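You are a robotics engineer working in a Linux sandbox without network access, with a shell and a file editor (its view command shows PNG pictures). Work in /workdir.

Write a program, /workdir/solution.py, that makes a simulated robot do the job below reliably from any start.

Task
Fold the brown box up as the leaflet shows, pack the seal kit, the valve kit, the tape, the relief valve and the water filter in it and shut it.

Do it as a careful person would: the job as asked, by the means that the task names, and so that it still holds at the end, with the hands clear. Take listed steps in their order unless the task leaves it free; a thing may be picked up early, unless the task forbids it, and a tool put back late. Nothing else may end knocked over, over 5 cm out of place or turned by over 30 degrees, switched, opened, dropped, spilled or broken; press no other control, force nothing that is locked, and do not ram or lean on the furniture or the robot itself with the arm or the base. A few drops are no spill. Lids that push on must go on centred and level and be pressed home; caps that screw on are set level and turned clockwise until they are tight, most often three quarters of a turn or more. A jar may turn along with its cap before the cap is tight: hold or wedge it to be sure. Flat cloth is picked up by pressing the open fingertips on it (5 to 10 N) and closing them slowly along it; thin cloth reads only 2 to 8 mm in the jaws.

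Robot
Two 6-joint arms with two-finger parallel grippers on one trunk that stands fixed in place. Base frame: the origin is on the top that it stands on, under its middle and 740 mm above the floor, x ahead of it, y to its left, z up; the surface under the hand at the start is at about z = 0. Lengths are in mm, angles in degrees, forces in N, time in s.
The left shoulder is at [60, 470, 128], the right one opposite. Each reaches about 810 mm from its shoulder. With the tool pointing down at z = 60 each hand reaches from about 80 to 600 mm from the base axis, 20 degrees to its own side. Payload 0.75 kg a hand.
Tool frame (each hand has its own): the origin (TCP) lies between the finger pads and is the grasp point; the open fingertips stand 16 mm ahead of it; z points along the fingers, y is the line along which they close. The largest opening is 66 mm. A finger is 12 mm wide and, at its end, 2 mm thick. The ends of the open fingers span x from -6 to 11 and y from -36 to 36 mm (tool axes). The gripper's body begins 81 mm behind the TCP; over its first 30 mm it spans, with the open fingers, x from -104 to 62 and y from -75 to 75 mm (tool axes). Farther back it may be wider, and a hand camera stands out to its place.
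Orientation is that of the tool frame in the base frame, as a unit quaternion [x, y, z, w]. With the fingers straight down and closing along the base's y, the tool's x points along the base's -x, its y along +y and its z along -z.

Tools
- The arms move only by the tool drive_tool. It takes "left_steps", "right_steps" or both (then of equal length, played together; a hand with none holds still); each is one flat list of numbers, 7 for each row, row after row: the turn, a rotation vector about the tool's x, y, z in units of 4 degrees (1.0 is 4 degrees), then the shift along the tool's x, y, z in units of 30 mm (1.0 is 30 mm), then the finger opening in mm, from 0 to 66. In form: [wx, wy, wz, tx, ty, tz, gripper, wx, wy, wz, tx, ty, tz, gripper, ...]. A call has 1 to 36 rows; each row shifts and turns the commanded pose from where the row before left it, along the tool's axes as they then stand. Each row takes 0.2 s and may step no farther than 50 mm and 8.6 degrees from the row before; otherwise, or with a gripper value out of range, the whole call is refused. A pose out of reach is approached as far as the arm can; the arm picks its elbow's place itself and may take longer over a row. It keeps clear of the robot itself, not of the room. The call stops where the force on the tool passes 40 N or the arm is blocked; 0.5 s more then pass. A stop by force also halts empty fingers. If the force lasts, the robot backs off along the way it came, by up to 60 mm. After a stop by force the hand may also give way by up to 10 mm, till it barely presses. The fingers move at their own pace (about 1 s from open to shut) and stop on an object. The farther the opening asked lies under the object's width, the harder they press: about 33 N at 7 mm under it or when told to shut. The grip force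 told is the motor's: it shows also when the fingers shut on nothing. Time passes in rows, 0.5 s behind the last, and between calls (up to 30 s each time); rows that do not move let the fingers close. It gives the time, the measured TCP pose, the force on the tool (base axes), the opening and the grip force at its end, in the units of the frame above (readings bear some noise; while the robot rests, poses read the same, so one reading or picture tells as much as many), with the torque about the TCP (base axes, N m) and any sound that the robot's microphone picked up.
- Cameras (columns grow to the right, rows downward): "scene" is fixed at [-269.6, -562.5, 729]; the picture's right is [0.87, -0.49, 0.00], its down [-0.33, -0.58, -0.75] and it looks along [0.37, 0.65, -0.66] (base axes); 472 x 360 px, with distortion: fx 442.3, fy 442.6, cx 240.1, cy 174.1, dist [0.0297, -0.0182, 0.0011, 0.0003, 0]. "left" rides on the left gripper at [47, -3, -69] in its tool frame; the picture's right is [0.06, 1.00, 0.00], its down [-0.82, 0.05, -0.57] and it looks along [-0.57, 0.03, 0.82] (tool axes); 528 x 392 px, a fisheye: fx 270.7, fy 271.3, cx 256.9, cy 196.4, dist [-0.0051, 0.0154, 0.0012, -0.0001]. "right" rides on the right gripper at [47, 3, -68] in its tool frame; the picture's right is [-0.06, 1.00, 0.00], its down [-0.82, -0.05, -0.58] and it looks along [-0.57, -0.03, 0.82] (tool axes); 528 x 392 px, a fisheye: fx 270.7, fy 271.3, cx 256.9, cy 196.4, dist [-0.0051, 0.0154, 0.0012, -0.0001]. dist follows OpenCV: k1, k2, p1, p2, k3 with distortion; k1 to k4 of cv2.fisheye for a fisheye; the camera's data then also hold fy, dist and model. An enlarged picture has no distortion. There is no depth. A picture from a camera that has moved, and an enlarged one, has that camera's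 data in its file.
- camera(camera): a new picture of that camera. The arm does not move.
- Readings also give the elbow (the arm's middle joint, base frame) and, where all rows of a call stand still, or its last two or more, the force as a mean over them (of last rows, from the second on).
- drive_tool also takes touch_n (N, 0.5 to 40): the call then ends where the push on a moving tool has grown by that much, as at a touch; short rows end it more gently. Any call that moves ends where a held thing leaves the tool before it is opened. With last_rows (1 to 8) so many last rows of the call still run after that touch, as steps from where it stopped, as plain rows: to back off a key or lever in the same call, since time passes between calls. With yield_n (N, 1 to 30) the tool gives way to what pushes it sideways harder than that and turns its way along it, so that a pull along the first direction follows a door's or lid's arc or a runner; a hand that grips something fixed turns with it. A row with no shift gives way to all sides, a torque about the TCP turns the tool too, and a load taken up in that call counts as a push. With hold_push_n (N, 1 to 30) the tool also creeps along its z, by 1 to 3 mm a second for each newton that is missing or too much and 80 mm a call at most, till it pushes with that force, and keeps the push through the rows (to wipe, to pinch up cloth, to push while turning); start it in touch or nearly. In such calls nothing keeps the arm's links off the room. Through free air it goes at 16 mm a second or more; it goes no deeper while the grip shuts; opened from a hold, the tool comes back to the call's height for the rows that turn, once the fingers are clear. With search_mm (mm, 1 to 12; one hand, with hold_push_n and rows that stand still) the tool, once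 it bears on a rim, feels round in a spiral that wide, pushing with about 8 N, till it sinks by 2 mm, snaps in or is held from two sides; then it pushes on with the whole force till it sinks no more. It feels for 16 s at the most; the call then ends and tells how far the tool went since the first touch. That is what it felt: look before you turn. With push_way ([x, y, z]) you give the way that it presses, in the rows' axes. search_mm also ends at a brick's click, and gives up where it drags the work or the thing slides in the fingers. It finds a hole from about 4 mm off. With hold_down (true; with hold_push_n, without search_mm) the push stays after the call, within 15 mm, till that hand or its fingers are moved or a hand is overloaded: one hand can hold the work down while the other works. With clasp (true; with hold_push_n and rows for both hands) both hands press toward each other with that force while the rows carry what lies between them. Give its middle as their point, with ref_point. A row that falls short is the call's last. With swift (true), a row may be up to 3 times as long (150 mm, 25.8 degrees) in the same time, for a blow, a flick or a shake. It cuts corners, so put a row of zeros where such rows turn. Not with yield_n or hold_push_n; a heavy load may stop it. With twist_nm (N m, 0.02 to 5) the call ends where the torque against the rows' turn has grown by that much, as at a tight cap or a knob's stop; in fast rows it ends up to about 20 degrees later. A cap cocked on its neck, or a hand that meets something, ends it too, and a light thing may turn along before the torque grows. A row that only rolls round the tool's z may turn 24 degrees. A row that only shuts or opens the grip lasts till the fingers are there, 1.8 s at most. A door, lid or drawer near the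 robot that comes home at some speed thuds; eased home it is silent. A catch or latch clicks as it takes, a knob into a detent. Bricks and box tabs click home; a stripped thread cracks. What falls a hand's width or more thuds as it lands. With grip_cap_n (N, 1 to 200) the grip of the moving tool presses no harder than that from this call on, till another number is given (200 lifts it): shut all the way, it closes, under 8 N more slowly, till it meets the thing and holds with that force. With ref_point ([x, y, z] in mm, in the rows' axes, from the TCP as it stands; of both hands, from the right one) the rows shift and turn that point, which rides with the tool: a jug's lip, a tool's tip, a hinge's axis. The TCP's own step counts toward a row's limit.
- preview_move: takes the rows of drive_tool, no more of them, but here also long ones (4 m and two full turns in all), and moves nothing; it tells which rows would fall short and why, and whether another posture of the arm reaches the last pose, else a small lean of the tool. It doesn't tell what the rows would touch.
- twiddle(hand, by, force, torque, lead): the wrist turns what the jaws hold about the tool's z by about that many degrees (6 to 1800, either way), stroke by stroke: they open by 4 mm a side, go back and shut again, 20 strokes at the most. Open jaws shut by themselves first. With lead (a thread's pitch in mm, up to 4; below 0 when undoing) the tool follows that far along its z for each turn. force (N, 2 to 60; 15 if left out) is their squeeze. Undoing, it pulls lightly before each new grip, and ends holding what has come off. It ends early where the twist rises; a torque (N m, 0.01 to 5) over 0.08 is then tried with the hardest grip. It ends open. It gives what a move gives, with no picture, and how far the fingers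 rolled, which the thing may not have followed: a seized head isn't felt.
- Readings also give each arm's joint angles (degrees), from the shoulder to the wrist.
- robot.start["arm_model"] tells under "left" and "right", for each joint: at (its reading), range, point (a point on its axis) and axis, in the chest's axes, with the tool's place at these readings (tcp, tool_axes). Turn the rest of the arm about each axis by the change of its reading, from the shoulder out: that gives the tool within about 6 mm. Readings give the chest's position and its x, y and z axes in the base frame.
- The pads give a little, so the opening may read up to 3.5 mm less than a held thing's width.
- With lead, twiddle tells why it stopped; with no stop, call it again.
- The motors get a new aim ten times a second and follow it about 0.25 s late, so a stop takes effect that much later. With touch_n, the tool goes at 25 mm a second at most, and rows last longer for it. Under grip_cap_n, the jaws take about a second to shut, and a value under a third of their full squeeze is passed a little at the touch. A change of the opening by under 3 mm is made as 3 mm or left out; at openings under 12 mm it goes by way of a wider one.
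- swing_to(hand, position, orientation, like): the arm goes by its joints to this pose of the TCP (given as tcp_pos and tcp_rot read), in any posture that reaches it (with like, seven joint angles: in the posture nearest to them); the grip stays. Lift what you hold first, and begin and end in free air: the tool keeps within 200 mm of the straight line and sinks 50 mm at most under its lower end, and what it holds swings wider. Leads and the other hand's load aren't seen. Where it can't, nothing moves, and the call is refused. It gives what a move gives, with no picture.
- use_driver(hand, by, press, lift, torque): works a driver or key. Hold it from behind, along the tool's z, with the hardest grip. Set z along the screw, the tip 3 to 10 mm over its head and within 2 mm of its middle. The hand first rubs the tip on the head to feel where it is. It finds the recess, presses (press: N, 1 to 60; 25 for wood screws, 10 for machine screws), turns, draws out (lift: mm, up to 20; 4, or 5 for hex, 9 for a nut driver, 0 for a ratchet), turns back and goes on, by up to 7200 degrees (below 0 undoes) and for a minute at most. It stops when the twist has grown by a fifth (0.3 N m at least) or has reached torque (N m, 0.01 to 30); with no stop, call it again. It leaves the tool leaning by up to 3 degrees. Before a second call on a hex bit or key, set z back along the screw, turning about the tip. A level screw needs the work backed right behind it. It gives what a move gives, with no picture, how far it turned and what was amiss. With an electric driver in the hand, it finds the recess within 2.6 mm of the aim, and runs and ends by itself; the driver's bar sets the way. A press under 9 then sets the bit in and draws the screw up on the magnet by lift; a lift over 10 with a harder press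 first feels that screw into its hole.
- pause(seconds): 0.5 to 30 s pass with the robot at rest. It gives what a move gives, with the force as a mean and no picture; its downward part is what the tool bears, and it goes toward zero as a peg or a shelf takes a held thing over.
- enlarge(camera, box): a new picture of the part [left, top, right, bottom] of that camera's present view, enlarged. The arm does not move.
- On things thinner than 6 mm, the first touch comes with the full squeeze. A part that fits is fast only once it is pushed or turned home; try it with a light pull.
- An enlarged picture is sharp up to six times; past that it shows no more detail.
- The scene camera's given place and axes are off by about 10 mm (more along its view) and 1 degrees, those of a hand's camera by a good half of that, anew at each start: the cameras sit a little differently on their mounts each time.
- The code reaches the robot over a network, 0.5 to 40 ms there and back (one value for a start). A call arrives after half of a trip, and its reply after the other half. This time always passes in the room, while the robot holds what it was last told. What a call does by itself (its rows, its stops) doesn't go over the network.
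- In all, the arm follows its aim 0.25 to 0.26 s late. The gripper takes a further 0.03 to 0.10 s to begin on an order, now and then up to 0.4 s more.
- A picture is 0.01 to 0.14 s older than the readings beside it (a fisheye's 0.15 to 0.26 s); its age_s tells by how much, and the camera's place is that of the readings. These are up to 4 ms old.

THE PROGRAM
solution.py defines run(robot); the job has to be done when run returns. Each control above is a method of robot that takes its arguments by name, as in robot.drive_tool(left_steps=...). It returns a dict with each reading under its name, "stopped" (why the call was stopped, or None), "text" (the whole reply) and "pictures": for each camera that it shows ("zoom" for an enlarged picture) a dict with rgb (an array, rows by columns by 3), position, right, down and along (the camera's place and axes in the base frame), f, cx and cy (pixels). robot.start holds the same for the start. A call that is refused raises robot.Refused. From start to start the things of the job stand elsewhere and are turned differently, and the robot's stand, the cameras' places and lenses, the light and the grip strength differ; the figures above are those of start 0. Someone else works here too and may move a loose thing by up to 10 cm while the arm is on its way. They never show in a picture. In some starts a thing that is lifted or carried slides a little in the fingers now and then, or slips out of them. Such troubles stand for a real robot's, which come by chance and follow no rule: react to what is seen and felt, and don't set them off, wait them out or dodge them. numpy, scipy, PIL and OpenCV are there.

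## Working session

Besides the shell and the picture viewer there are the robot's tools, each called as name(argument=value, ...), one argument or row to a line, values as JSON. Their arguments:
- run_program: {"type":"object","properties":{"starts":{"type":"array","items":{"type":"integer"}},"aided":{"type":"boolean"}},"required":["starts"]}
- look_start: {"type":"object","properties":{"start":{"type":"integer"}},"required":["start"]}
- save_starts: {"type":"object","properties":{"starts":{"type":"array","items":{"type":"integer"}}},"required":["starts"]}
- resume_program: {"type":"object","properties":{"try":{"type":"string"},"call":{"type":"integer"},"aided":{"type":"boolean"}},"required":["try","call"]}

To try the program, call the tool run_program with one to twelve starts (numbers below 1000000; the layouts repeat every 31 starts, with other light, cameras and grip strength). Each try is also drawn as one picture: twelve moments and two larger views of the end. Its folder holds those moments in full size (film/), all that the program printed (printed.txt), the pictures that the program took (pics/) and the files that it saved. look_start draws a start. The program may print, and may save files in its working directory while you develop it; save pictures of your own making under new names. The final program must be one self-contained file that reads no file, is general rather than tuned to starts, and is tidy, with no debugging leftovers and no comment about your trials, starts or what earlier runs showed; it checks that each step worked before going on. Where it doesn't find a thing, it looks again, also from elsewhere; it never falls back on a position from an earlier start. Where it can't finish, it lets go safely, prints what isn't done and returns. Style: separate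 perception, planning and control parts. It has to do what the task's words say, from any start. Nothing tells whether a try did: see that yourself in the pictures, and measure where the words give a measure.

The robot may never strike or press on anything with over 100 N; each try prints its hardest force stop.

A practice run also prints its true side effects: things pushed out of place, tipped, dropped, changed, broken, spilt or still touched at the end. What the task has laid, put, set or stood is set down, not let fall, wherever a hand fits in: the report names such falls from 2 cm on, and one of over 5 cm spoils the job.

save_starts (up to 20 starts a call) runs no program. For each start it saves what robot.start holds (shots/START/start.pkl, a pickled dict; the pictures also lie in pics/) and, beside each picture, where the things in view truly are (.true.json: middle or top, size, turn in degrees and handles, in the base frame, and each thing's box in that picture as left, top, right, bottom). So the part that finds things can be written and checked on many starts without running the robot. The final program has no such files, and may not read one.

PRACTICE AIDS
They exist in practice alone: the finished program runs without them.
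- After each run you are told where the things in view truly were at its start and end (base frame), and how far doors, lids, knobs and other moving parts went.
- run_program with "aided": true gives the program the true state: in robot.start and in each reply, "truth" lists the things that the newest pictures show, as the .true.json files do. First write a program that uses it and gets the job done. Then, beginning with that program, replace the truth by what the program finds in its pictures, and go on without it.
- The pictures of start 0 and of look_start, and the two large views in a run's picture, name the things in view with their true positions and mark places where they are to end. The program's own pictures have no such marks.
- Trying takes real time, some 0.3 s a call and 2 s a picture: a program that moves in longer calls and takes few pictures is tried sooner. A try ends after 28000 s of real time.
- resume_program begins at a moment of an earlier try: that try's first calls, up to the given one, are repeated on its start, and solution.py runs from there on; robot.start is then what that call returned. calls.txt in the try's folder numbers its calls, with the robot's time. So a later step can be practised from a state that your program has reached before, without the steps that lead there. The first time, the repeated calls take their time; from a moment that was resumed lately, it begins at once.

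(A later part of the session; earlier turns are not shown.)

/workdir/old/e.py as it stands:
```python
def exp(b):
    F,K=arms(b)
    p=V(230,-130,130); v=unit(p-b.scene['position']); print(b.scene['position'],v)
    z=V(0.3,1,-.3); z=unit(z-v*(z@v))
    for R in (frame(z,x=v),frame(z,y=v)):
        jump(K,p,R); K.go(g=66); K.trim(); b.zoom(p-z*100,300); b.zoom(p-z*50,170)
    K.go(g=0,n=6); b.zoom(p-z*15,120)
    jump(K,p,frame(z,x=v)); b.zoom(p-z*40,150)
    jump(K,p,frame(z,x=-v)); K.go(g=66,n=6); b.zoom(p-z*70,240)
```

```bash
cd /workdir && wc -l src/*.py dev/*.py && cat mk.sh log.sh && cat src/c_perception.py
```

```text
   140 src/a_geometry.py
   200 src/b_models.py
   354 src/c_perception.py
   394 src/e_planning.py
   210 src/f_control.py
   166 src/g_cell.py
   462 src/h_job.py
    56 dev/ctl.py
   130 dev/dbg.py
     2 dev/e.py
    40 dev/fit0.py
    26 dev/kin.py
    98 dev/lib0.py
    16 dev/off.py
     2 dev/s2.py
  2296 total
cd /workdir; cat src/*.py dev/dbg.py dev/e.py > solution.py; rm -rf /tmp/inst; mkdir -m 777 /tmp/inst
#!/bin/bash
# prints out.txt of every start of the newest run (or run $1)
cd /workdir; n=${1:-$(ls runs | tail -1 | cut -d_ -f1)}; date +%H:%M
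for d in runs/${n}_*; do echo "### $d"; grep -v -E "${X:-^calib}" $d/out.txt | grep -E "${G:-.}" | cut -c1-${W:-170} | tail -${N:-60}; done


# ======================================================================================
# Perception
# ======================================================================================

class View:
    """A picture with its camera. `axes` holds the picture's right, down and along as columns."""

    def __init__(self, camera, picture):
        self.camera = camera
        self.rgb = cv2.GaussianBlur(np.asarray(picture["rgb"], np.float32), (0, 0), 0.7)
        self.position = np.array(picture["position"], float)
        self.axes = np.array([picture["right"], picture["down"], picture["along"]], float).T
        self.told = self.position, self.axes
        self.focal = vec(picture["f"], picture.get("fy", picture["f"]))
        self.centre = vec(picture["cx"], picture["cy"])
        self.fisheye = picture.get("model") == "fisheye"
        self.distortion = picture.get("dist", np.zeros(5))
        self.joints = None                          # of the arm that carries the camera, as read
        self.hands = np.empty((0, 3)), np.empty(0)  # balls that may hide things

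    def project(self, points, place=None):
        position, axes = place or (self.position, self.axes)
        seen = (points - position) @ axes
        k = self.distortion
        if self.fisheye:
            radius = np.hypot(seen[..., :1], seen[..., 1:2]) + 1e-9
            angle = np.arctan2(radius, seen[..., 2:])
            flat = seen[..., :2] / radius * angle * np.polyval([k[3], k[2], k[1], k[0], 1], angle ** 2)
        else:
            flat = np.clip(seen[..., :2] / np.maximum(seen[..., 2:], 1.0), -1.1, 1.1)
            r2 = (flat ** 2).sum(-1, keepdims=True)
            skew = vec(k[3], k[2])
            flat = flat * (np.polyval([k[4], k[1], k[0], 1], r2) + 2 * (flat @ skew)[..., None]) + r2 * skew
        return flat * self.focal + self.centre

    def covers(self, pixels, margin=0):
        height, width = self.rgb.shape[:2]
        return ((pixels >= margin) & (pixels <= vec(width, height) - 1 - margin)).all(-1)

    def colours(self, pixels):
        """Colours at a two-dimensional array of pixels."""
        return cv2.remap(self.rgb, pixels.astype(np.float32), None, cv2.INTER_LINEAR)

    def behind_hands(self, points, margin=2.0):
        centres, radii = self.hands
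        centres = centres - self.position
        apart = np.linalg.norm(centres, axis=1) > radii + 12
        centres, radii = centres[apart], radii[apart]
        rays = points - self.position
        along = unit(rays) @ centres.T
        aside = (centres ** 2).sum(1) - along ** 2
        nearer = (along > 0) & (along < np.linalg.norm(rays, axis=-1, keepdims=True) + radii)
        return (nearer & (aside < (radii + margin) ** 2)).any(-1)


def chroma(rgb):
    """Redness and warmth: the logarithms of red over green and of green over blue."""
    logs = np.log(np.maximum(rgb, 0) + 6)
    return logs[..., :2] - logs[..., 1:]


class CardColour:
    """Tells brown card from other things; learns the colour cast of each camera."""

    PLAIN = vec(0.15, 0.30)
    SPREAD = vec(0.11, 0.24)

    def __init__(self):
        self.learnt = {}

    def matches(self, view, rgb):
        off = (chroma(rgb) - self.learnt.get(view.camera, self.PLAIN)) / self.SPREAD
        return (np.abs(off).max(-1) < 1) & (rgb[..., 0] > 42)

    def learn(self, view, box):
        """Takes the colour from where the flat blank lies in the picture."""
        spots = np.array([box.at(x, y, CARD) for x in range(-90, 91, 12) for y in range(-170, 250, 12)])
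        pixels = view.project(spots)
        rgb = view.colours(pixels[None])[0][view.covers(pixels)]
        rgb = rgb[(rgb[:, 0] > 70) & (chroma(rgb)[:, 0] > -0.05)]
        if len(rgb) > 40:
            self.learnt[view.camera] = np.median(chroma(rgb), 0)


def table_grid(centre, reach, cell, height):
    steps = np.arange(-reach, reach + 1, cell)
    xs, ys = np.meshgrid(centre[0] + steps, centre[1] + steps)
    return np.dstack([xs, ys, np.full(xs.shape, float(height))])


def search_blank(view, colour, centre, reach, yaws):
    """The rough place of the flat blank, and the share of it that is seen there."""
    cell, half = 4, 92
    pixels = view.project(table_grid(centre, reach + half * cell, cell, CARD))
    rgb = view.colours(pixels)
    card = colour.matches(view, rgb) & (rgb[..., 0] > 70)
    evidence = np.where(card, 1.0, -1.0 * (chroma(rgb)[..., 0] < -0.15)) * view.covers(pixels)
    best = None, -1.0
    for yaw in yaws:
        shape = np.zeros((2 * half + 1,) * 2, np.uint8)
        for panel in PANELS.values():
            corners = np.array(panel.outline) @ turn(Z, yaw)[:2, :2].T / cell + half
            cv2.fillPoly(shape, [np.round(corners * 16).astype(np.int32)], 1, shift=4)
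        pattern = 2.0 * shape - cv2.dilate(shape, np.ones((11, 11)))
        match = cv2.matchTemplate(evidence.astype(np.float32), pattern.astype(np.float32), cv2.TM_CCORR)
        _, score, _, place = cv2.minMaxLoc(match / shape.sum())
        if score > best[1]:
            best = Box(*(centre[:2] + cell * vec(*place) - reach), float(yaw)), score
    return best


class Edges:
    """Sample points along the cut edges of the card, on both of its faces."""

    def __init__(self):
        rows = []
        for index, (name, panel) in enumerate(PANELS.items()):
            for outline in [panel.outline] + (SLOTS if name == "base" else []):
                for start, end in zip(np.array(outline), np.roll(outline, -1, 0)):
                    length = np.linalg.norm(end - start)
                    along = (end - start) / length
                    out = vec(along[1], -along[0])
                    out *= np.sign(outline_distance(outline, (start + end) / 2 + 0.3 * out))
                    out *= -1 if outline in SLOTS else 1
                    for way in np.linspace(2.5, length - 2.5, int(length / 5)):
                        point = start + way * along
                        if outline in SLOTS or not self.on_card(point + out):
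                            rows += [(index, *point, z, *out, 0) for z in (0, CARD)]
        rows = np.array(rows)
        self.panel, self.points, self.out = rows[:, 0].astype(int), rows[:, 1:4], rows[:, 4:]

    @staticmethod
    def on_card(point):
        return any(outline_distance(panel.outline, point) < 0 for panel in PANELS.values())

    def place(self, box, which=slice(None)):
        """The samples in the base frame, and the orientations of their panels."""
        frames = box.frames
        rotation = np.array([frames[name][0] for name in PANELS])[self.panel[which]]
        shift = np.array([frames[name][1] for name in PANELS])[self.panel[which]]
        return np.einsum("nij,nj->ni", rotation, self.points[which]) + shift, rotation

    def expect(self, view, box, wanted=True):
        """The samples that the view should show, their pixels and the outward normals there."""
        points, rotation = self.place(box)
        face = rotation[:, :, 2] * np.where(self.points[:, 2:] > 0, 1, -1)
        pixels = view.project(points)
        facing = (unit(view.position - points) * face).sum(1) > 0.12
        which = np.flatnonzero(wanted & facing & view.covers(pixels, 6))
        which = which[~view.behind_hands(points[which])]
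        which = which[~behind_card(view, box, points[which], self.panel[which])]
        points, pixels = points[which], pixels[which]
        out = np.einsum("nij,nj->ni", rotation[which], self.out[which])
        along = view.project(points + 0.5 * np.cross(out, face[which])) - pixels
        normal = unit(along[:, ::-1] * vec(1, -1))
        normal *= np.sign(((view.project(points + 0.5 * out) - pixels) * normal).sum(1))[:, None]
        return which, pixels, normal

    def find(self, view, box, colour, reach):
        return self.trace(view, self.expect(view, box), colour, reach)

    @staticmethod
    def trace(view, samples, colour, reach):
        """Those of the expected samples where card really ends within `reach` pixels, and where."""
        which, pixels, normal = samples
        if not len(which):
            return which, pixels, normal
        offsets = np.arange(-reach - 3, reach + 3.01, 0.5)
        rgb = view.colours(pixels[:, None] + offsets[:, None] * normal[:, None])
        red, redness = rgb[..., 0], chroma(rgb)[..., 0]
        fall = red[:, 5:-7] - red[:, 7:-5]
        darker = np.minimum(red[:, 9:-3], red[:, 12:]) < 0.62 * red[:, :-12]
        ends = colour.matches(view, rgb[:, :-12]) & (darker | (redness[:, :-12] - redness[:, 12:] > 0.13))
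        ends &= (fall > 4) & (fall >= np.roll(fall, 1, 1)) & (fall > np.roll(fall, -1, 1))
        ends[:, [0, -1]] = False
        found = np.flatnonzero(ends.any(1))
        best = np.where(ends[found], np.abs(offsets[6:-6]), np.inf).argmin(1)
        before, peak, after = (fall[found, best + k] for k in (-1, 0, 1))
        offset = offsets[6:-6][best] + 0.25 * (before - after) / (before - 2 * peak + after - 1e-6)
        return which[found], pixels[found] + offset[:, None] * normal[found], normal[found]


def behind_card(view, box, points, own_panel):
    hidden = np.zeros(len(points), bool)
    frames = box.frames
    for index, (name, panel) in enumerate(PANELS.items()):
        rotation, shift = frames[name]
        eye, far = (view.position - shift) @ rotation, (points - shift) @ rotation
        beyond = (far[:, 2] - CARD / 2) * -np.sign(eye[2] - CARD / 2)
        crossing = np.flatnonzero((beyond > 0) & (own_panel != index))
        share = (CARD / 2 - eye[2]) / (far[crossing, 2:] - eye[2])
        hidden[crossing] |= outline_distance(panel.outline, eye + share * (far[crossing] - eye)) < 1.0
    return hidden


EDGES = Edges()


def robust_fit(misses, guess, mean, spread, scale):
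    """Gauss-Newton fit with Cauchy weights and a normal prior; gives values and their spreads."""
    values = np.array(guess, float)
    for _ in range(2):
        miss = misses(values)
        slope = np.array([(misses(values + 0.01 * e) - miss) / 0.01 for e in np.eye(len(values))]).T
        step = np.zeros(len(values))
        for _ in range(6):
            weight = 1 / (scale ** 2 + (miss + slope @ step) ** 2) / 4
            normal = slope.T * weight @ slope + np.diag(spread ** -2.0)
            step = np.linalg.solve(normal, (mean - values) / spread ** 2 - slope.T @ (weight * miss))
        values += step
    return values, np.sqrt(np.diag(np.linalg.inv(normal)))


def edge_misses(view, box, found, place=None):
    which, pixels, normal = found
    return ((view.project(EDGES.place(box, which)[0], place) - pixels) * normal).sum(1)


def align_view(view, box, colour):
    """Moves the view's camera until the flat blank lies as pictured; gives the edges that agree."""
    colour.learn(view, box)
    rough, _ = search_blank(view, colour, vec(box.x, box.y), 72, box.yaw + np.arange(-8, 9, 2))
    rotation = turn(Z, box.yaw - rough.yaw)
    view.position = box.at(0, 0, 0) + rotation @ (view.position - rough.at(0, 0, 0))
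    view.axes = rotation @ view.axes
    position, axes, change = view.position, view.axes, np.zeros(6)

    def place(values):
        return position + values[:3], from_rotvec(values[3:]) @ axes

    for reach in (20, 12, 6, 3):
        found = EDGES.find(view, box, colour, reach)
        change, _ = robust_fit(lambda values: edge_misses(view, box, found, place(values)),
                               change, np.zeros(6), vec(20, 20, 20, 4, 4, 4), reach / 6)
        view.position, view.axes = place(change)
    agree = np.abs(edge_misses(view, box, found)) < 1.0
    return tuple(part[agree] for part in found)


def agreement(views, box, colour, panels, reach=4):
    """How many edge samples of these panels the views should show, and how many they do show."""
    indices = [list(PANELS).index(name) for name in panels]
    expected = found = 0
    for view in views:
        samples = EDGES.expect(view, box, np.isin(EDGES.panel, indices))
        expected += len(samples[0])
        found += len(EDGES.trace(view, samples, colour, reach)[0])
    return expected, found


def scan_crease(views, box, colour, name, angles):
    """The box with the crease at that one of the angles which suits the views best."""
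    carried = [name]
    for other, panel in PANELS.items():
        if panel.parent in carried:
            carried.append(other)

    def fitness(angle):
        expected, found = agreement(views, box.folded({name: angle}), colour, carried)
        return (found + 1) / (expected + 6) - abs(angle - box.angles[name]) / 1000

    return box.folded({name: float(max(angles, key=fitness))})


def fit_box(views, box, colour, spreads, reaches=(14, 7, 3)):
    """Fits the box's place and creases to the edges in the views.

    `spreads` says how far "x", "y", "yaw" and any crease may be off; the same is given back.
    """
    names = list(spreads)
    mean = np.array([box.angles[name] if name in HINGES else getattr(box, name) for name in names])

    def shaped(values):
        given = dict(zip(names, values))
        place = {name: given.pop(name) for name in names if name not in HINGES}
        return replace(box, **place).folded(given)

    def misses(values):
        return np.concatenate([edge_misses(view, shaped(values), f) for view, f in zip(views, found)])

    values = mean
    for reach in reaches:
        found = [EDGES.find(view, shaped(values), colour, reach) for view in views]
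        values, left = robust_fit(misses, values, mean, np.array(list(spreads.values())), reach / 5)
    return shaped(values), dict(zip(names, left))


def camera_shift(views, mount):
    """How far a hand's camera sits off its told place (tool axes), from where the open fingers show."""
    def border(grown):
        backs = np.linspace(1.5, 16, 6)
        one = np.array([(7.75 + 0.25 * d + grown, 1.5 + 0.41 * d, 16 - d + grown) for d in backs]
                       + [(x, -1.4 * grown, 16) for x in np.linspace(-1, 7, 6)]
                       + [(-1.75 - 0.35 * d, 0.1 * d - 1.5 * grown, 16 - d) for d in backs]) + OPEN / 2 * Y
        return np.vstack([one, one * vec(1, -1, 1)])

    brightness = np.percentile([view.rgb.max(-1) for view in views], 60, axis=0)
    light = np.clip(brightness, 25, 105).astype(np.float32)
    best = ZERO
    for step, reach, grown in ((1.5, 24, 1.0), (0.4, 2.4, 0.5), (0.1, 0.6, 0.3)):
        steps = np.arange(-reach, reach + 0.01, step)
        shifts = best + np.stack(np.meshgrid(steps, steps, steps), -1).reshape(-1, 1, 3)
        outside, inside = (cv2.remap(light, views[0].project(border(side * grown) - shifts, mount)
                                     .astype(np.float32).reshape(len(steps) ** 2, -1, 2), None, cv2.INTER_LINEAR)
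                           for side in (1, -1))
        contrast = (outside - inside).reshape(len(shifts), -1).mean(1)
        best = shifts[contrast.argmax(), 0]
    return best, contrast.max()


@dataclass(frozen=True)
class ArmErrors:
    """How an arm truly differs from its readings: joints, base, camera place and camera turn."""
    values: np.ndarray = field(default_factory=lambda: np.zeros(15))
    SPREAD = vec(1, 1, 1, 3, 3, 3, 1.5, 1.5, 1.5, 0.4, 0.4, 0.4, 0.4, 0.4, 0.4)

    @property
    def joints(self):
        return self.values[:6]

    @property
    def base(self):
        return self.values[6:9]

    def camera_place(self, kinematics, view):
        (told_tcp, tcp), (told_tool, tool) = kinematics.forward([view.joints, view.joints + self.joints])
        position, axes = view.told
        askew = tool @ from_rotvec(self.values[12:])
        from_tip = (position - told_tcp) @ told_tool + self.values[9:12] - TIP
        return tcp + self.base + tool @ TIP + askew @ from_tip, askew @ told_tool.T @ axes


def fit_arm_errors(kinematics, sightings, errors, box):
    """Refines both arms' errors and the flat blank's place from (view, edges) pairs of the hands."""
    hands = list(errors)

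    def unpack(values):
        fitted = {hand: ArmErrors(values[3 + 15 * k:18 + 15 * k]) for k, hand in enumerate(hands)}
        return fitted, Box(*values[:3])

    def misses(values):
        fitted, placed = unpack(values)
        points = EDGES.place(placed)[0]
        places = [fitted[view.camera].camera_place(kinematics[view.camera], view) for view, _ in sightings]
        return np.concatenate([((view.project(points[which], place) - pixels) * normal).sum(1)
                               for (view, (which, pixels, normal)), place in zip(sightings, places)])

    values = mean = np.r_[box.x, box.y, box.yaw, np.concatenate([errors[hand].values for hand in hands])]
    spread = np.r_[30, 30, 5, np.tile(ArmErrors.SPREAD, len(hands))]
    for scale in (10.0, 2.5, 0.7):
        values, _ = robust_fit(misses, values, mean, spread, scale)
    return (*unpack(values), np.median(np.abs(misses(values))))
```

```bash
cd /workdir && cat src/g_cell.py && cat dev/dbg.py dev/e.py dev/off.py
```

```text
class Cell:
    """Both arms, the cameras and what is known of the table."""

    def __init__(self, robot):
        self.link = Link(robot)
        self.arms = {hand: Arm(self.link, hand) for hand in ("left", "right")}
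        self.room = Room([arm.kinematics.shoulder for arm in self.arms.values()])
        self.colour = CardColour()
        self.scene = View("scene", robot.start["pictures"]["scene"])

    @property
    def box(self):
        return self.room.box

    def other(self, arm):
        return self.arms["left" if arm.hand == "right" else "right"]

    def assess(self, arm, motions, boxes=None, spared=()):
        return Planner(arm, self.room).assess(motions, boxes or [self.box], spared)

    def choose(self, arm, styles, motion, spared=()):
        """The style of a motion that suits an arm best while the other one stays where it is."""
        merits = [Planner(arm, self.room, self.other(arm).balls()).assess([motion(style)], [self.box], spared)[0][0]
                  for style in styles]
        note("merit", round(max(merits), 1), styles[np.argmax(merits)])
        if max(merits) < -6:
            raise Trouble(f"the {arm.hand} hand has no room to work")
        return styles[np.argmax(merits)]

    def travel(self, goals):
        """Takes one arm or both through free air to their aims, by way of their rest if need be."""
        for arm, aim in goals.items():
            if aim.gap is not None and aim.gap < arm.gap - 10:
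                arm.grip(aim.gap)
        if not (self.try_travel(goals)
                or self.try_travel({arm: self.resting(arm) for arm in goals}) and self.try_travel(goals)):
            raise Trouble("an arm has no free way")
        for arm in goals:
            if not arm.in_step:
                arm.swing(arm.q)

    def try_travel(self, goals):
        """Moves the arms together if they can, else in turn; tells whether there was a way."""
        joints = {arm: arm.joints_for([aim])[0] for arm, aim in goals.items()}
        gaps = {arm: max(arm.read("finger_gap"), aim.gap or 0) for arm, aim in goals.items()}

        def steps(arm, other_balls=None):
            way = Planner(arm, self.room, other_balls).route(joints[arm], gaps[arm])
            return way and arm.steps_through(way, goals[arm].gap)

        for arm in goals:
            arm.bias = np.zeros(6)
        if len(goals) == 2:
            both = {arm: steps(arm) for arm in goals}
            if all(both.values()) and self.pass_freely(both, gaps):
                play(both)
                return True
        for first in goals:
            second = self.other(first)
            plan = {first: steps(first, second.balls())}
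            if plan[first] and second in goals:
                plan[second] = steps(second, first.balls(joints[first], gaps[first]))
            if all(plan.values()):
                for arm, own in plan.items():
                    play({arm: own})
                return True
        return False

    @staticmethod
    def pass_freely(steps, gaps):
        apart = []
        for index in range(max(map(len, steps.values()))):
            (centres, radii), (other_centres, other_radii) = (
                arm.balls(own[min(index, len(own) - 1)][0], gaps[arm]) for arm, own in steps.items())
            apart.append((cdist(centres, other_centres) - radii[:, None] - other_radii).min())
        return min(apart) > max(8, min(35, apart[0] - 2, apart[-1] - 2))

    def look(self, arm):
        """A picture by the hand's camera, with that camera's true place."""
        view = View(arm.hand, self.link.call("camera", camera=arm.hand)["pictures"][arm.hand])
        view.joints = arm.read_joints()
        view.position, view.axes = arm.errors.camera_place(arm.kinematics, view)
        view.hands = self.hand_balls()
        return view

    def wait(self, seconds=0.5):
        return self.link.call("pause", seconds=seconds)["text"]

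    def hand_balls(self):
        return tuple(np.concatenate(parts) for parts in zip(*(arm.balls() for arm in self.arms.values())))

    def zoom(self, point, width):
        """An enlarged picture by the scene camera of so many mm round a point."""
        scene = self.scene
        half = vec(0.5, 0.38) * width * scene.focal / np.linalg.norm(point - scene.position)
        size = vec(*scene.rgb.shape[1::-1])
        middle = np.clip(scene.project(point), np.minimum(half, size / 2), np.maximum(size - half, size / 2))
        corners = np.r_[np.maximum(middle - half, 0), np.minimum(middle + half, size)]
        reply = self.link.call("enlarge", camera="scene", box=corners.astype(int).tolist())
        view = View("scene", reply["pictures"]["zoom"])
        view.position, view.axes = scene.position, scene.axes @ scene.told[1].T @ view.axes
        view.hands = self.hand_balls()
        return view

    def resting(self, arm):
        """The open hand high and drawn back to its own side."""
        toward = self.box.at(0, 0, 0) - arm.kinematics.shoulder
        return replace(arm.aim_of(vec(0.8 * atan2(toward[1], toward[0]), -28, 108, 0, 85, 0)), gap=OPEN)

    def rest(self):
        self.travel({arm: self.resting(arm) for arm in self.arms.values()})

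    def find_blank(self):
        box, seen = search_blank(self.scene, self.colour, vec(120, 0), 320, range(0, 360, 6))
        self.colour.learn(self.scene, box)
        box, seen = search_blank(self.scene, self.colour, vec(box.x, box.y), 40, box.yaw + np.arange(-6, 7, 2))
        self.room.box, _ = fit_box([self.scene], box, self.colour, {"x": 10, "y": 10, "yaw": 3}, (6, 3))
        self.back, self.front = sorted(self.arms.values(), key=lambda arm: -box.local(arm.kinematics.shoulder)[1])

    def calibrate(self):
        """Learns the errors of arms and cameras from pictures of the flat blank."""
        postures = []
        for arm, end in ((self.back, 1), (self.front, -1)):
            targets = [self.box.at(x, end * y, 0) for x in (-110, 0, 110) for y in (-30, 60, 130)]
            postures.append(spread_out(Planner(arm, self.room).lookouts(arm.mount, targets, (170, 260), 900), 5))
        views = []
        for pair in zip(*postures):
            goals = {arm: arm.aim_of(q) for arm, q in zip((self.back, self.front), pair)}
            crowded = Planner(self.back, self.room, self.front.balls(pair[1])).clearance(pair[0], OPEN)[0] < 40
            for lookers in ([[arm] for arm in goals] if crowded else [goals]):
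                try:
                    self.travel({arm: goals[arm] if arm in lookers else self.resting(arm) for arm in goals})
                except Trouble:
                    continue
                self.wait()
                views += [self.look(arm) for arm in lookers]
        errors = {}
        for hand, arm in self.arms.items():
            shift, contrast = camera_shift([view for view in views if view.camera == hand], arm.mount)
            errors[hand] = ArmErrors(np.r_[np.zeros(9), shift, ZERO])
        for view in views:
            view.position, view.axes = errors[view.camera].camera_place(self.arms[view.camera].kinematics, view)
        sightings = [(view, align_view(view, self.box, self.colour)) for view in views]
        errors, self.room.box, miss = fit_arm_errors(
            {hand: arm.kinematics for hand, arm in self.arms.items()},
            [(view, edges) for view, edges in sightings if len(edges[0]) > 50], errors, self.box)
        note("calib", [len(edges[0]) for _, edges in sightings], round(miss, 2))
        for hand, arm in self.arms.items():
            arm.errors = errors[hand]
        self.rest()
        self.scene = View("scene", self.link.call("camera", camera="scene")["pictures"]["scene"])
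        self.scene.hands = self.hand_balls()
        align_view(self.scene, self.box, self.colour)
        return views

    def measure(self, doubtful=(), loose=(), slack=5.0):
        """Looks with all cameras where the box is. `doubtful` creases may stand at any angle."""
        self.wait()
        views = [self.look(arm) for arm in self.arms.values()] + [self.zoom(self.box.at(0, 30, 30), 560)]
        box = self.box
        for name in doubtful:
            box = scan_crease(views, box, self.colour, name, range(0, 121, 4))
        spreads = {"x": slack, "y": slack, "yaw": slack / 2.5, **dict.fromkeys([*doubtful, *loose], 5.0)}
        self.room.box, _ = fit_box(views, box, self.colour, spreads)

import pickle,time,os,traceback,builtins
np.set_printoptions(precision=1,suppress=True,linewidth=200)
VIEWS=[]; T={}; LOG=[]; CALLS=[0]; CELL=[None]; PICS=[]; SEEN=[]
def note(*a):
    with open('out.txt','a') as f: builtins.print(*a,file=f)
def _truth(r):
    if 'truth' in r: SEEN[:]=[t['name'].replace('brown box ','') for t in r['truth']]
    for t in r.get('truth',[]): T[t['name'].replace('brown box ','')]=t
_call=Link.call
def _dcall(self,name,**k):
    r=_call(self,name,**k); CALLS[0]+=1; _truth(r); c=CELL[0]
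    if 'left_tcp_pos' in r:
        extra=[l for l in r['text'].split('\n') if l and not l.startswith(('time','left_','right_','chest','left joints','right joints','stops so far'))]
        if extra and 'DRY' not in globals(): note('  !',[e[:230] for e in extra])
        if c and name=='drive_tool': LOG.append({h:(a.read_joints(),a.kinematics.inverse(*a.commanded,a.q),a.lead.copy(),a.aim.force,a.kinematics.weight_levers(a.q),len(k.get(h+'_steps',[]))//7,a.read('wrist_force')) for h,a in c.arms.items()})
    return r
Link.call=_dcall
def _wrapview(f):
    def g(self,*a,**k):
        v=f(self,*a,**k); d=dict(v.__dict__); d['rgb']=np.round(v.rgb).astype(np.uint8); b=self.room.box
        PICS.append((d,(b.x,b.y,b.yaw,dict(b.angles)),dict(T),list(SEEN),CALLS[0])); return v
    return g
Cell.look=_wrapview(Cell.look); Cell.zoom=_wrapview(Cell.zoom)
NAMES={'front':'front wall','rim':'wall top','inner':'inner wall','back':'back wall','flap':'lid flap','left wing':'left lid wing','right wing':'right lid wing'}
def true_angles(): return {n:T[NAMES.get(n,n)]['now'] for n in HINGES if NAMES.get(n,n) in T}
def true_box():
    b=T['brown box']; return Box(*b['centre'][:2],b['yaw']).folded(true_angles())
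def short(n): return ''.join(w[0] for w in n.split()) if ' ' in n else n
def state():
    if 'brown box' not in T: return ''
    b=T['brown box']
    return f"[{b['centre'][0]:.0f} {b['centre'][1]:.0f} {b['yaw']:.0f}"+(f" t{b['tilt']}" if b.get('tilt') else '')+"] "+' '.join(f"{short(n)}{'=' if NAMES.get(n,n) in SEEN else '~'}{a:.0f}" for n,a in true_angles().items() if abs(a)>.5 and not(true_angles().get('inner',0)>85 and n in STANDING+FRONT and abs(a-90)<3))
def show(arm,tag='',only=None):
    c=CELL[0]; B=c.box; s=state()
    if only: s=' '.join(w for w in s.split() if w[0] in '[-0123456789t' or w.replace('~','=').split('=')[0] in only.split())
    f=lambda v:' '.join(f'{x:.1f}' for x in v)
    note(f"{str(tag):6} #{CALLS[0]} {arm.hand[0]} ({f(B.local(arm.pose(arm.aim.contact).point))}) e({f(arm.miss()@B.axes)}) F({' '.join(f'{x:.0f}' for x in vec(*arm.read('wrist_force'))@B.axes)}) g{arm.read('finger_gap'):.0f}",s)
def key(r): return '_'.join(f'{v:.0f}' for v in r['left_tcp_pos']+r['right_tcp_pos'])
def _plain(o):
    if type(o).__module__==Box.__module__: return {'__c':type(o).__name__,'d':{k:_plain(v) for k,v in o.__dict__.items() if k not in('link','front','back','frames')}}
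    if isinstance(o,dict): return {k:_plain(v) for k,v in o.items()}
    if isinstance(o,list): return [_plain(v) for v in o]
    return o
def _live(o):
    if isinstance(o,dict) and '__c' in o:
        x=object.__new__(globals()[o['__c']]); x.__dict__.update({k:_live(v) for k,v in o['d'].items()}); return x
    if isinstance(o,dict): return {k:_live(v) for k,v in o.items()}
    if isinstance(o,list): return [_live(v) for v in o]
    return o
def checkpoint(c,name):
    r=c.link.call('pause',seconds=0.5); note('CHECKPOINT',name,'call',CALLS[0],'t',r['time'],state())
    os.makedirs('/tmp/ck',exist_ok=True)
    pickle.dump((name,CALLS[0],_plain(c),c.front.hand,dict(T),np.r_[r['left_tcp_pos'],r['right_tcp_pos'],r['time']]),open(f"/tmp/ck/{r['time']:.1f}_{key(r)}.pkl",'wb'))
def restore(robot):
    import glob
    r=robot.start; k=np.r_[r['time'],r['left_tcp_pos'],r['right_tcp_pos']]
    f=min(glob.glob('/tmp/ck/*.pkl'),key=lambda f:np.abs(np.array([float(x) for x in f[8:-4].split('_')])-k).sum()-1e-6*os.path.getmtime(f))
    name,CALLS[0],p,fh,t,_=pickle.load(open(f,'rb')); T.update(t); c=_live(p); c.link=Link(robot)
    for a in c.arms.values(): a.link=c.link; c.link.arms.append(a); a.load=None
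    c.front=c.arms[fh]; c.back=c.other(c.front); note('RESUMED',name,f,k); return c,name
def aided_room(c):
    for n,a in(('box leaflet','leaflet'),('spares board','board')):
        if n in T: setattr(c.room,a,Placed(*T[n]['centre'][:2],T[n]['yaw']))
    if c.room.leaflet is None and abs(wrap(c.box.yaw))<90: c.room.leaflet=Placed(385,85,-90)
def run(robot):
    t=time.time(); _truth(robot.start)
    try:
        if robot.start['time']<1: c,name=Cell(robot),None
        else: c,name=restore(robot)
        CELL[0]=c; exp(c,name)
    except Exception: note('EXC',' < '.join(f'{f.name}:{f.lineno}' for f in traceback.extract_tb(__import__('sys').exc_info()[2])[::-1]),traceback.format_exc().strip().split(chr(10))[-1])
    finally:
        pickle.dump((LOG,PICS),open('log.pkl','wb')); note('real',round(time.time()-t),'cpu',round(time.process_time()),state())
def setup(c):
    c.find_blank(); aided_room(c)
    for a in c.arms.values(): a.swing(Planner(a,c.room).raised(a.q,30))
    c.rest()
    c.zoom(vec(200,0,0),1500); aided_room(c)
    VIEWS[:]=c.calibrate() or []; aided_room(c); c.off=vec(c.box.x,c.box.y,c.box.yaw)-vec(*T['brown box']['centre'][:2],T['brown box']['yaw'])
    checkpoint(c,'cal')
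def inst():
    if 'DRY' in globals(): return int(os.environ.get('I',0))
    for i in range(99):
        try: os.mkdir(f'/tmp/inst/{i}'); note('instance',i); return i
        except FileExistsError: pass
_measure=Cell.measure
USE_TRUTH=True
def _dmeasure(c,doubtful=(),loose=(),*a,**k):
    if 'DRY' in globals(): return
    r=_measure(c,doubtful,loose,*a,**k); b=c.box; ta=true_angles()
    d=vec(b.x,b.y,b.yaw)-vec(*T['brown box']['centre'][:2],T['brown box']['yaw'])-c.off; d[2]=wrap(d[2])
    note(f"meas #{CALLS[0]} t{c.link.readings['time']:.0f}",d,*[f"{short(n)} {b.angles[n]:.0f}/{ta.get(n,-99):.0f}" for n in (*doubtful,*loose)])
    bad={n:ta[n] for n in (*doubtful,*loose) if NAMES.get(n,n) in SEEN and abs(ta[n]-b.angles[n])>6}
    if USE_TRUTH and bad: note('  BAD',bad); c.room.box=b.folded(bad)
    return r
Cell.measure=_dmeasure
def _find(c,name):
    t=T[name]; return Placed(*t['centre'][:2],c.box.yaw+90 if name=='tape' else t['yaw']+(0 if 'kit' in name else 90))
Cell.find_spare=_find
def go(c,at,upto=99):
    if at is None: setup(c)
    j=Job(c); first=0 if at in(None,'cal') else int(at[1:])+1 if at[0]=='s' else 99
    for i,(what,f) in enumerate(j.steps()):
        if first<=i<=upto: f(); checkpoint(c,f's{i}')
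    return j
def peek(c,arm,tag,at=(0,-40,30),w=380,only=None):
    c.zoom(c.box.at(*at),w); show(arm,tag,only)
def why(c,arm,m,box=None,spared=()):
    P=Planner(arm,c.room); box=box or c.box; out=[]
    for q,aim in zip(arm.joints_for(m),m):
        ce,ra=arm.balls(q,aim.gap or 0); nf=2*len(FINGER_BALLS)
        box=aim.box or box; oc,orr=c.other(arm).balls()
        d={'other':(cdist(ce,oc)-orr).min(1)-5-ra,'thing':c.room.things_distance(ce)-ra,'room':c.room.distance(ce)-ra,'plinth':(c.room.plinth_distance(ce)-ra)[:-LINK_BALLS],'box':np.r_[box.distance(ce[:nf],spared)+8,box.distance(ce[nf:])]-ra,'table':np.r_[np.full(nf,99),ce[nf:,2]]-ra}
        k=min(d,key=lambda k:d[k].min()); e=P.ease(q[None])[0]
        out.append((f"{k}{d[k].argmin()}:{d[k].min():.0f}" if d[k].min()<18 else '.')+(f"/e{e:.0f}" if e<-2 else ''))
    note('why',arm.hand[0],*out)
_ts=Job.take_stand
def _dts(self,styles,motion,panel,spots,boxes,spared,*a):
    if os.environ.get('WHY'):
        for s in styles[:int(os.environ['WHY'])]:
            for arm in(self.cell.back,self.cell.front): why(self.cell,arm,motion(s),boxes[0])
    return _ts(self,styles,motion,panel,spots,boxes,spared,*a)
Job.take_stand=_dts
_ch=Cell.choose
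def _dch(c,arm,styles,motion,spared=()):
    if os.environ.get('CH'):
        for s in styles[:int(os.environ['CH'])]: note(s); why(c,arm,motion(s),None,spared)
    return _ch(c,arm,styles,motion,spared)
Cell.choose=_dch
def exp(c,at):
    j=go(c,at)
import sys,glob,pickle,json,time
sys.path.insert(0,'/workdir')
from mont import mont
for _f in sorted(glob.glob('/workdir/src/*.py')): exec(compile(open(_f).read(),_f,'exec'))
np.set_printoptions(precision=1,suppress=True,linewidth=200)
def shot(n):
    st=pickle.load(open(f'/workdir/shots/{n}/start.pkl','rb')); T={}
    for f in glob.glob(f'/workdir/shots/{n}/pics/*.true.json'):
        d=json.load(open(f))
        for t in (d if isinstance(d,list) else d['things']): T[t['name']]=t
    return st,T
def bgr(v,s=1): return cv2.resize(np.clip(v.rgb[...,::-1],0,255).astype(np.uint8),None,fx=s,fy=s,interpolation=cv2.INTER_CUBIC)
def dots(im,px,c=(0,0,255),s=1,r=1):
    for u in np.reshape(px,(-1,2)):
        if np.abs(u).max()<3000: cv2.circle(im,(int(round((u[0]+.5)*s-.5)),int(round((u[1]+.5)*s-.5))),r,c,-1)
    return im
```

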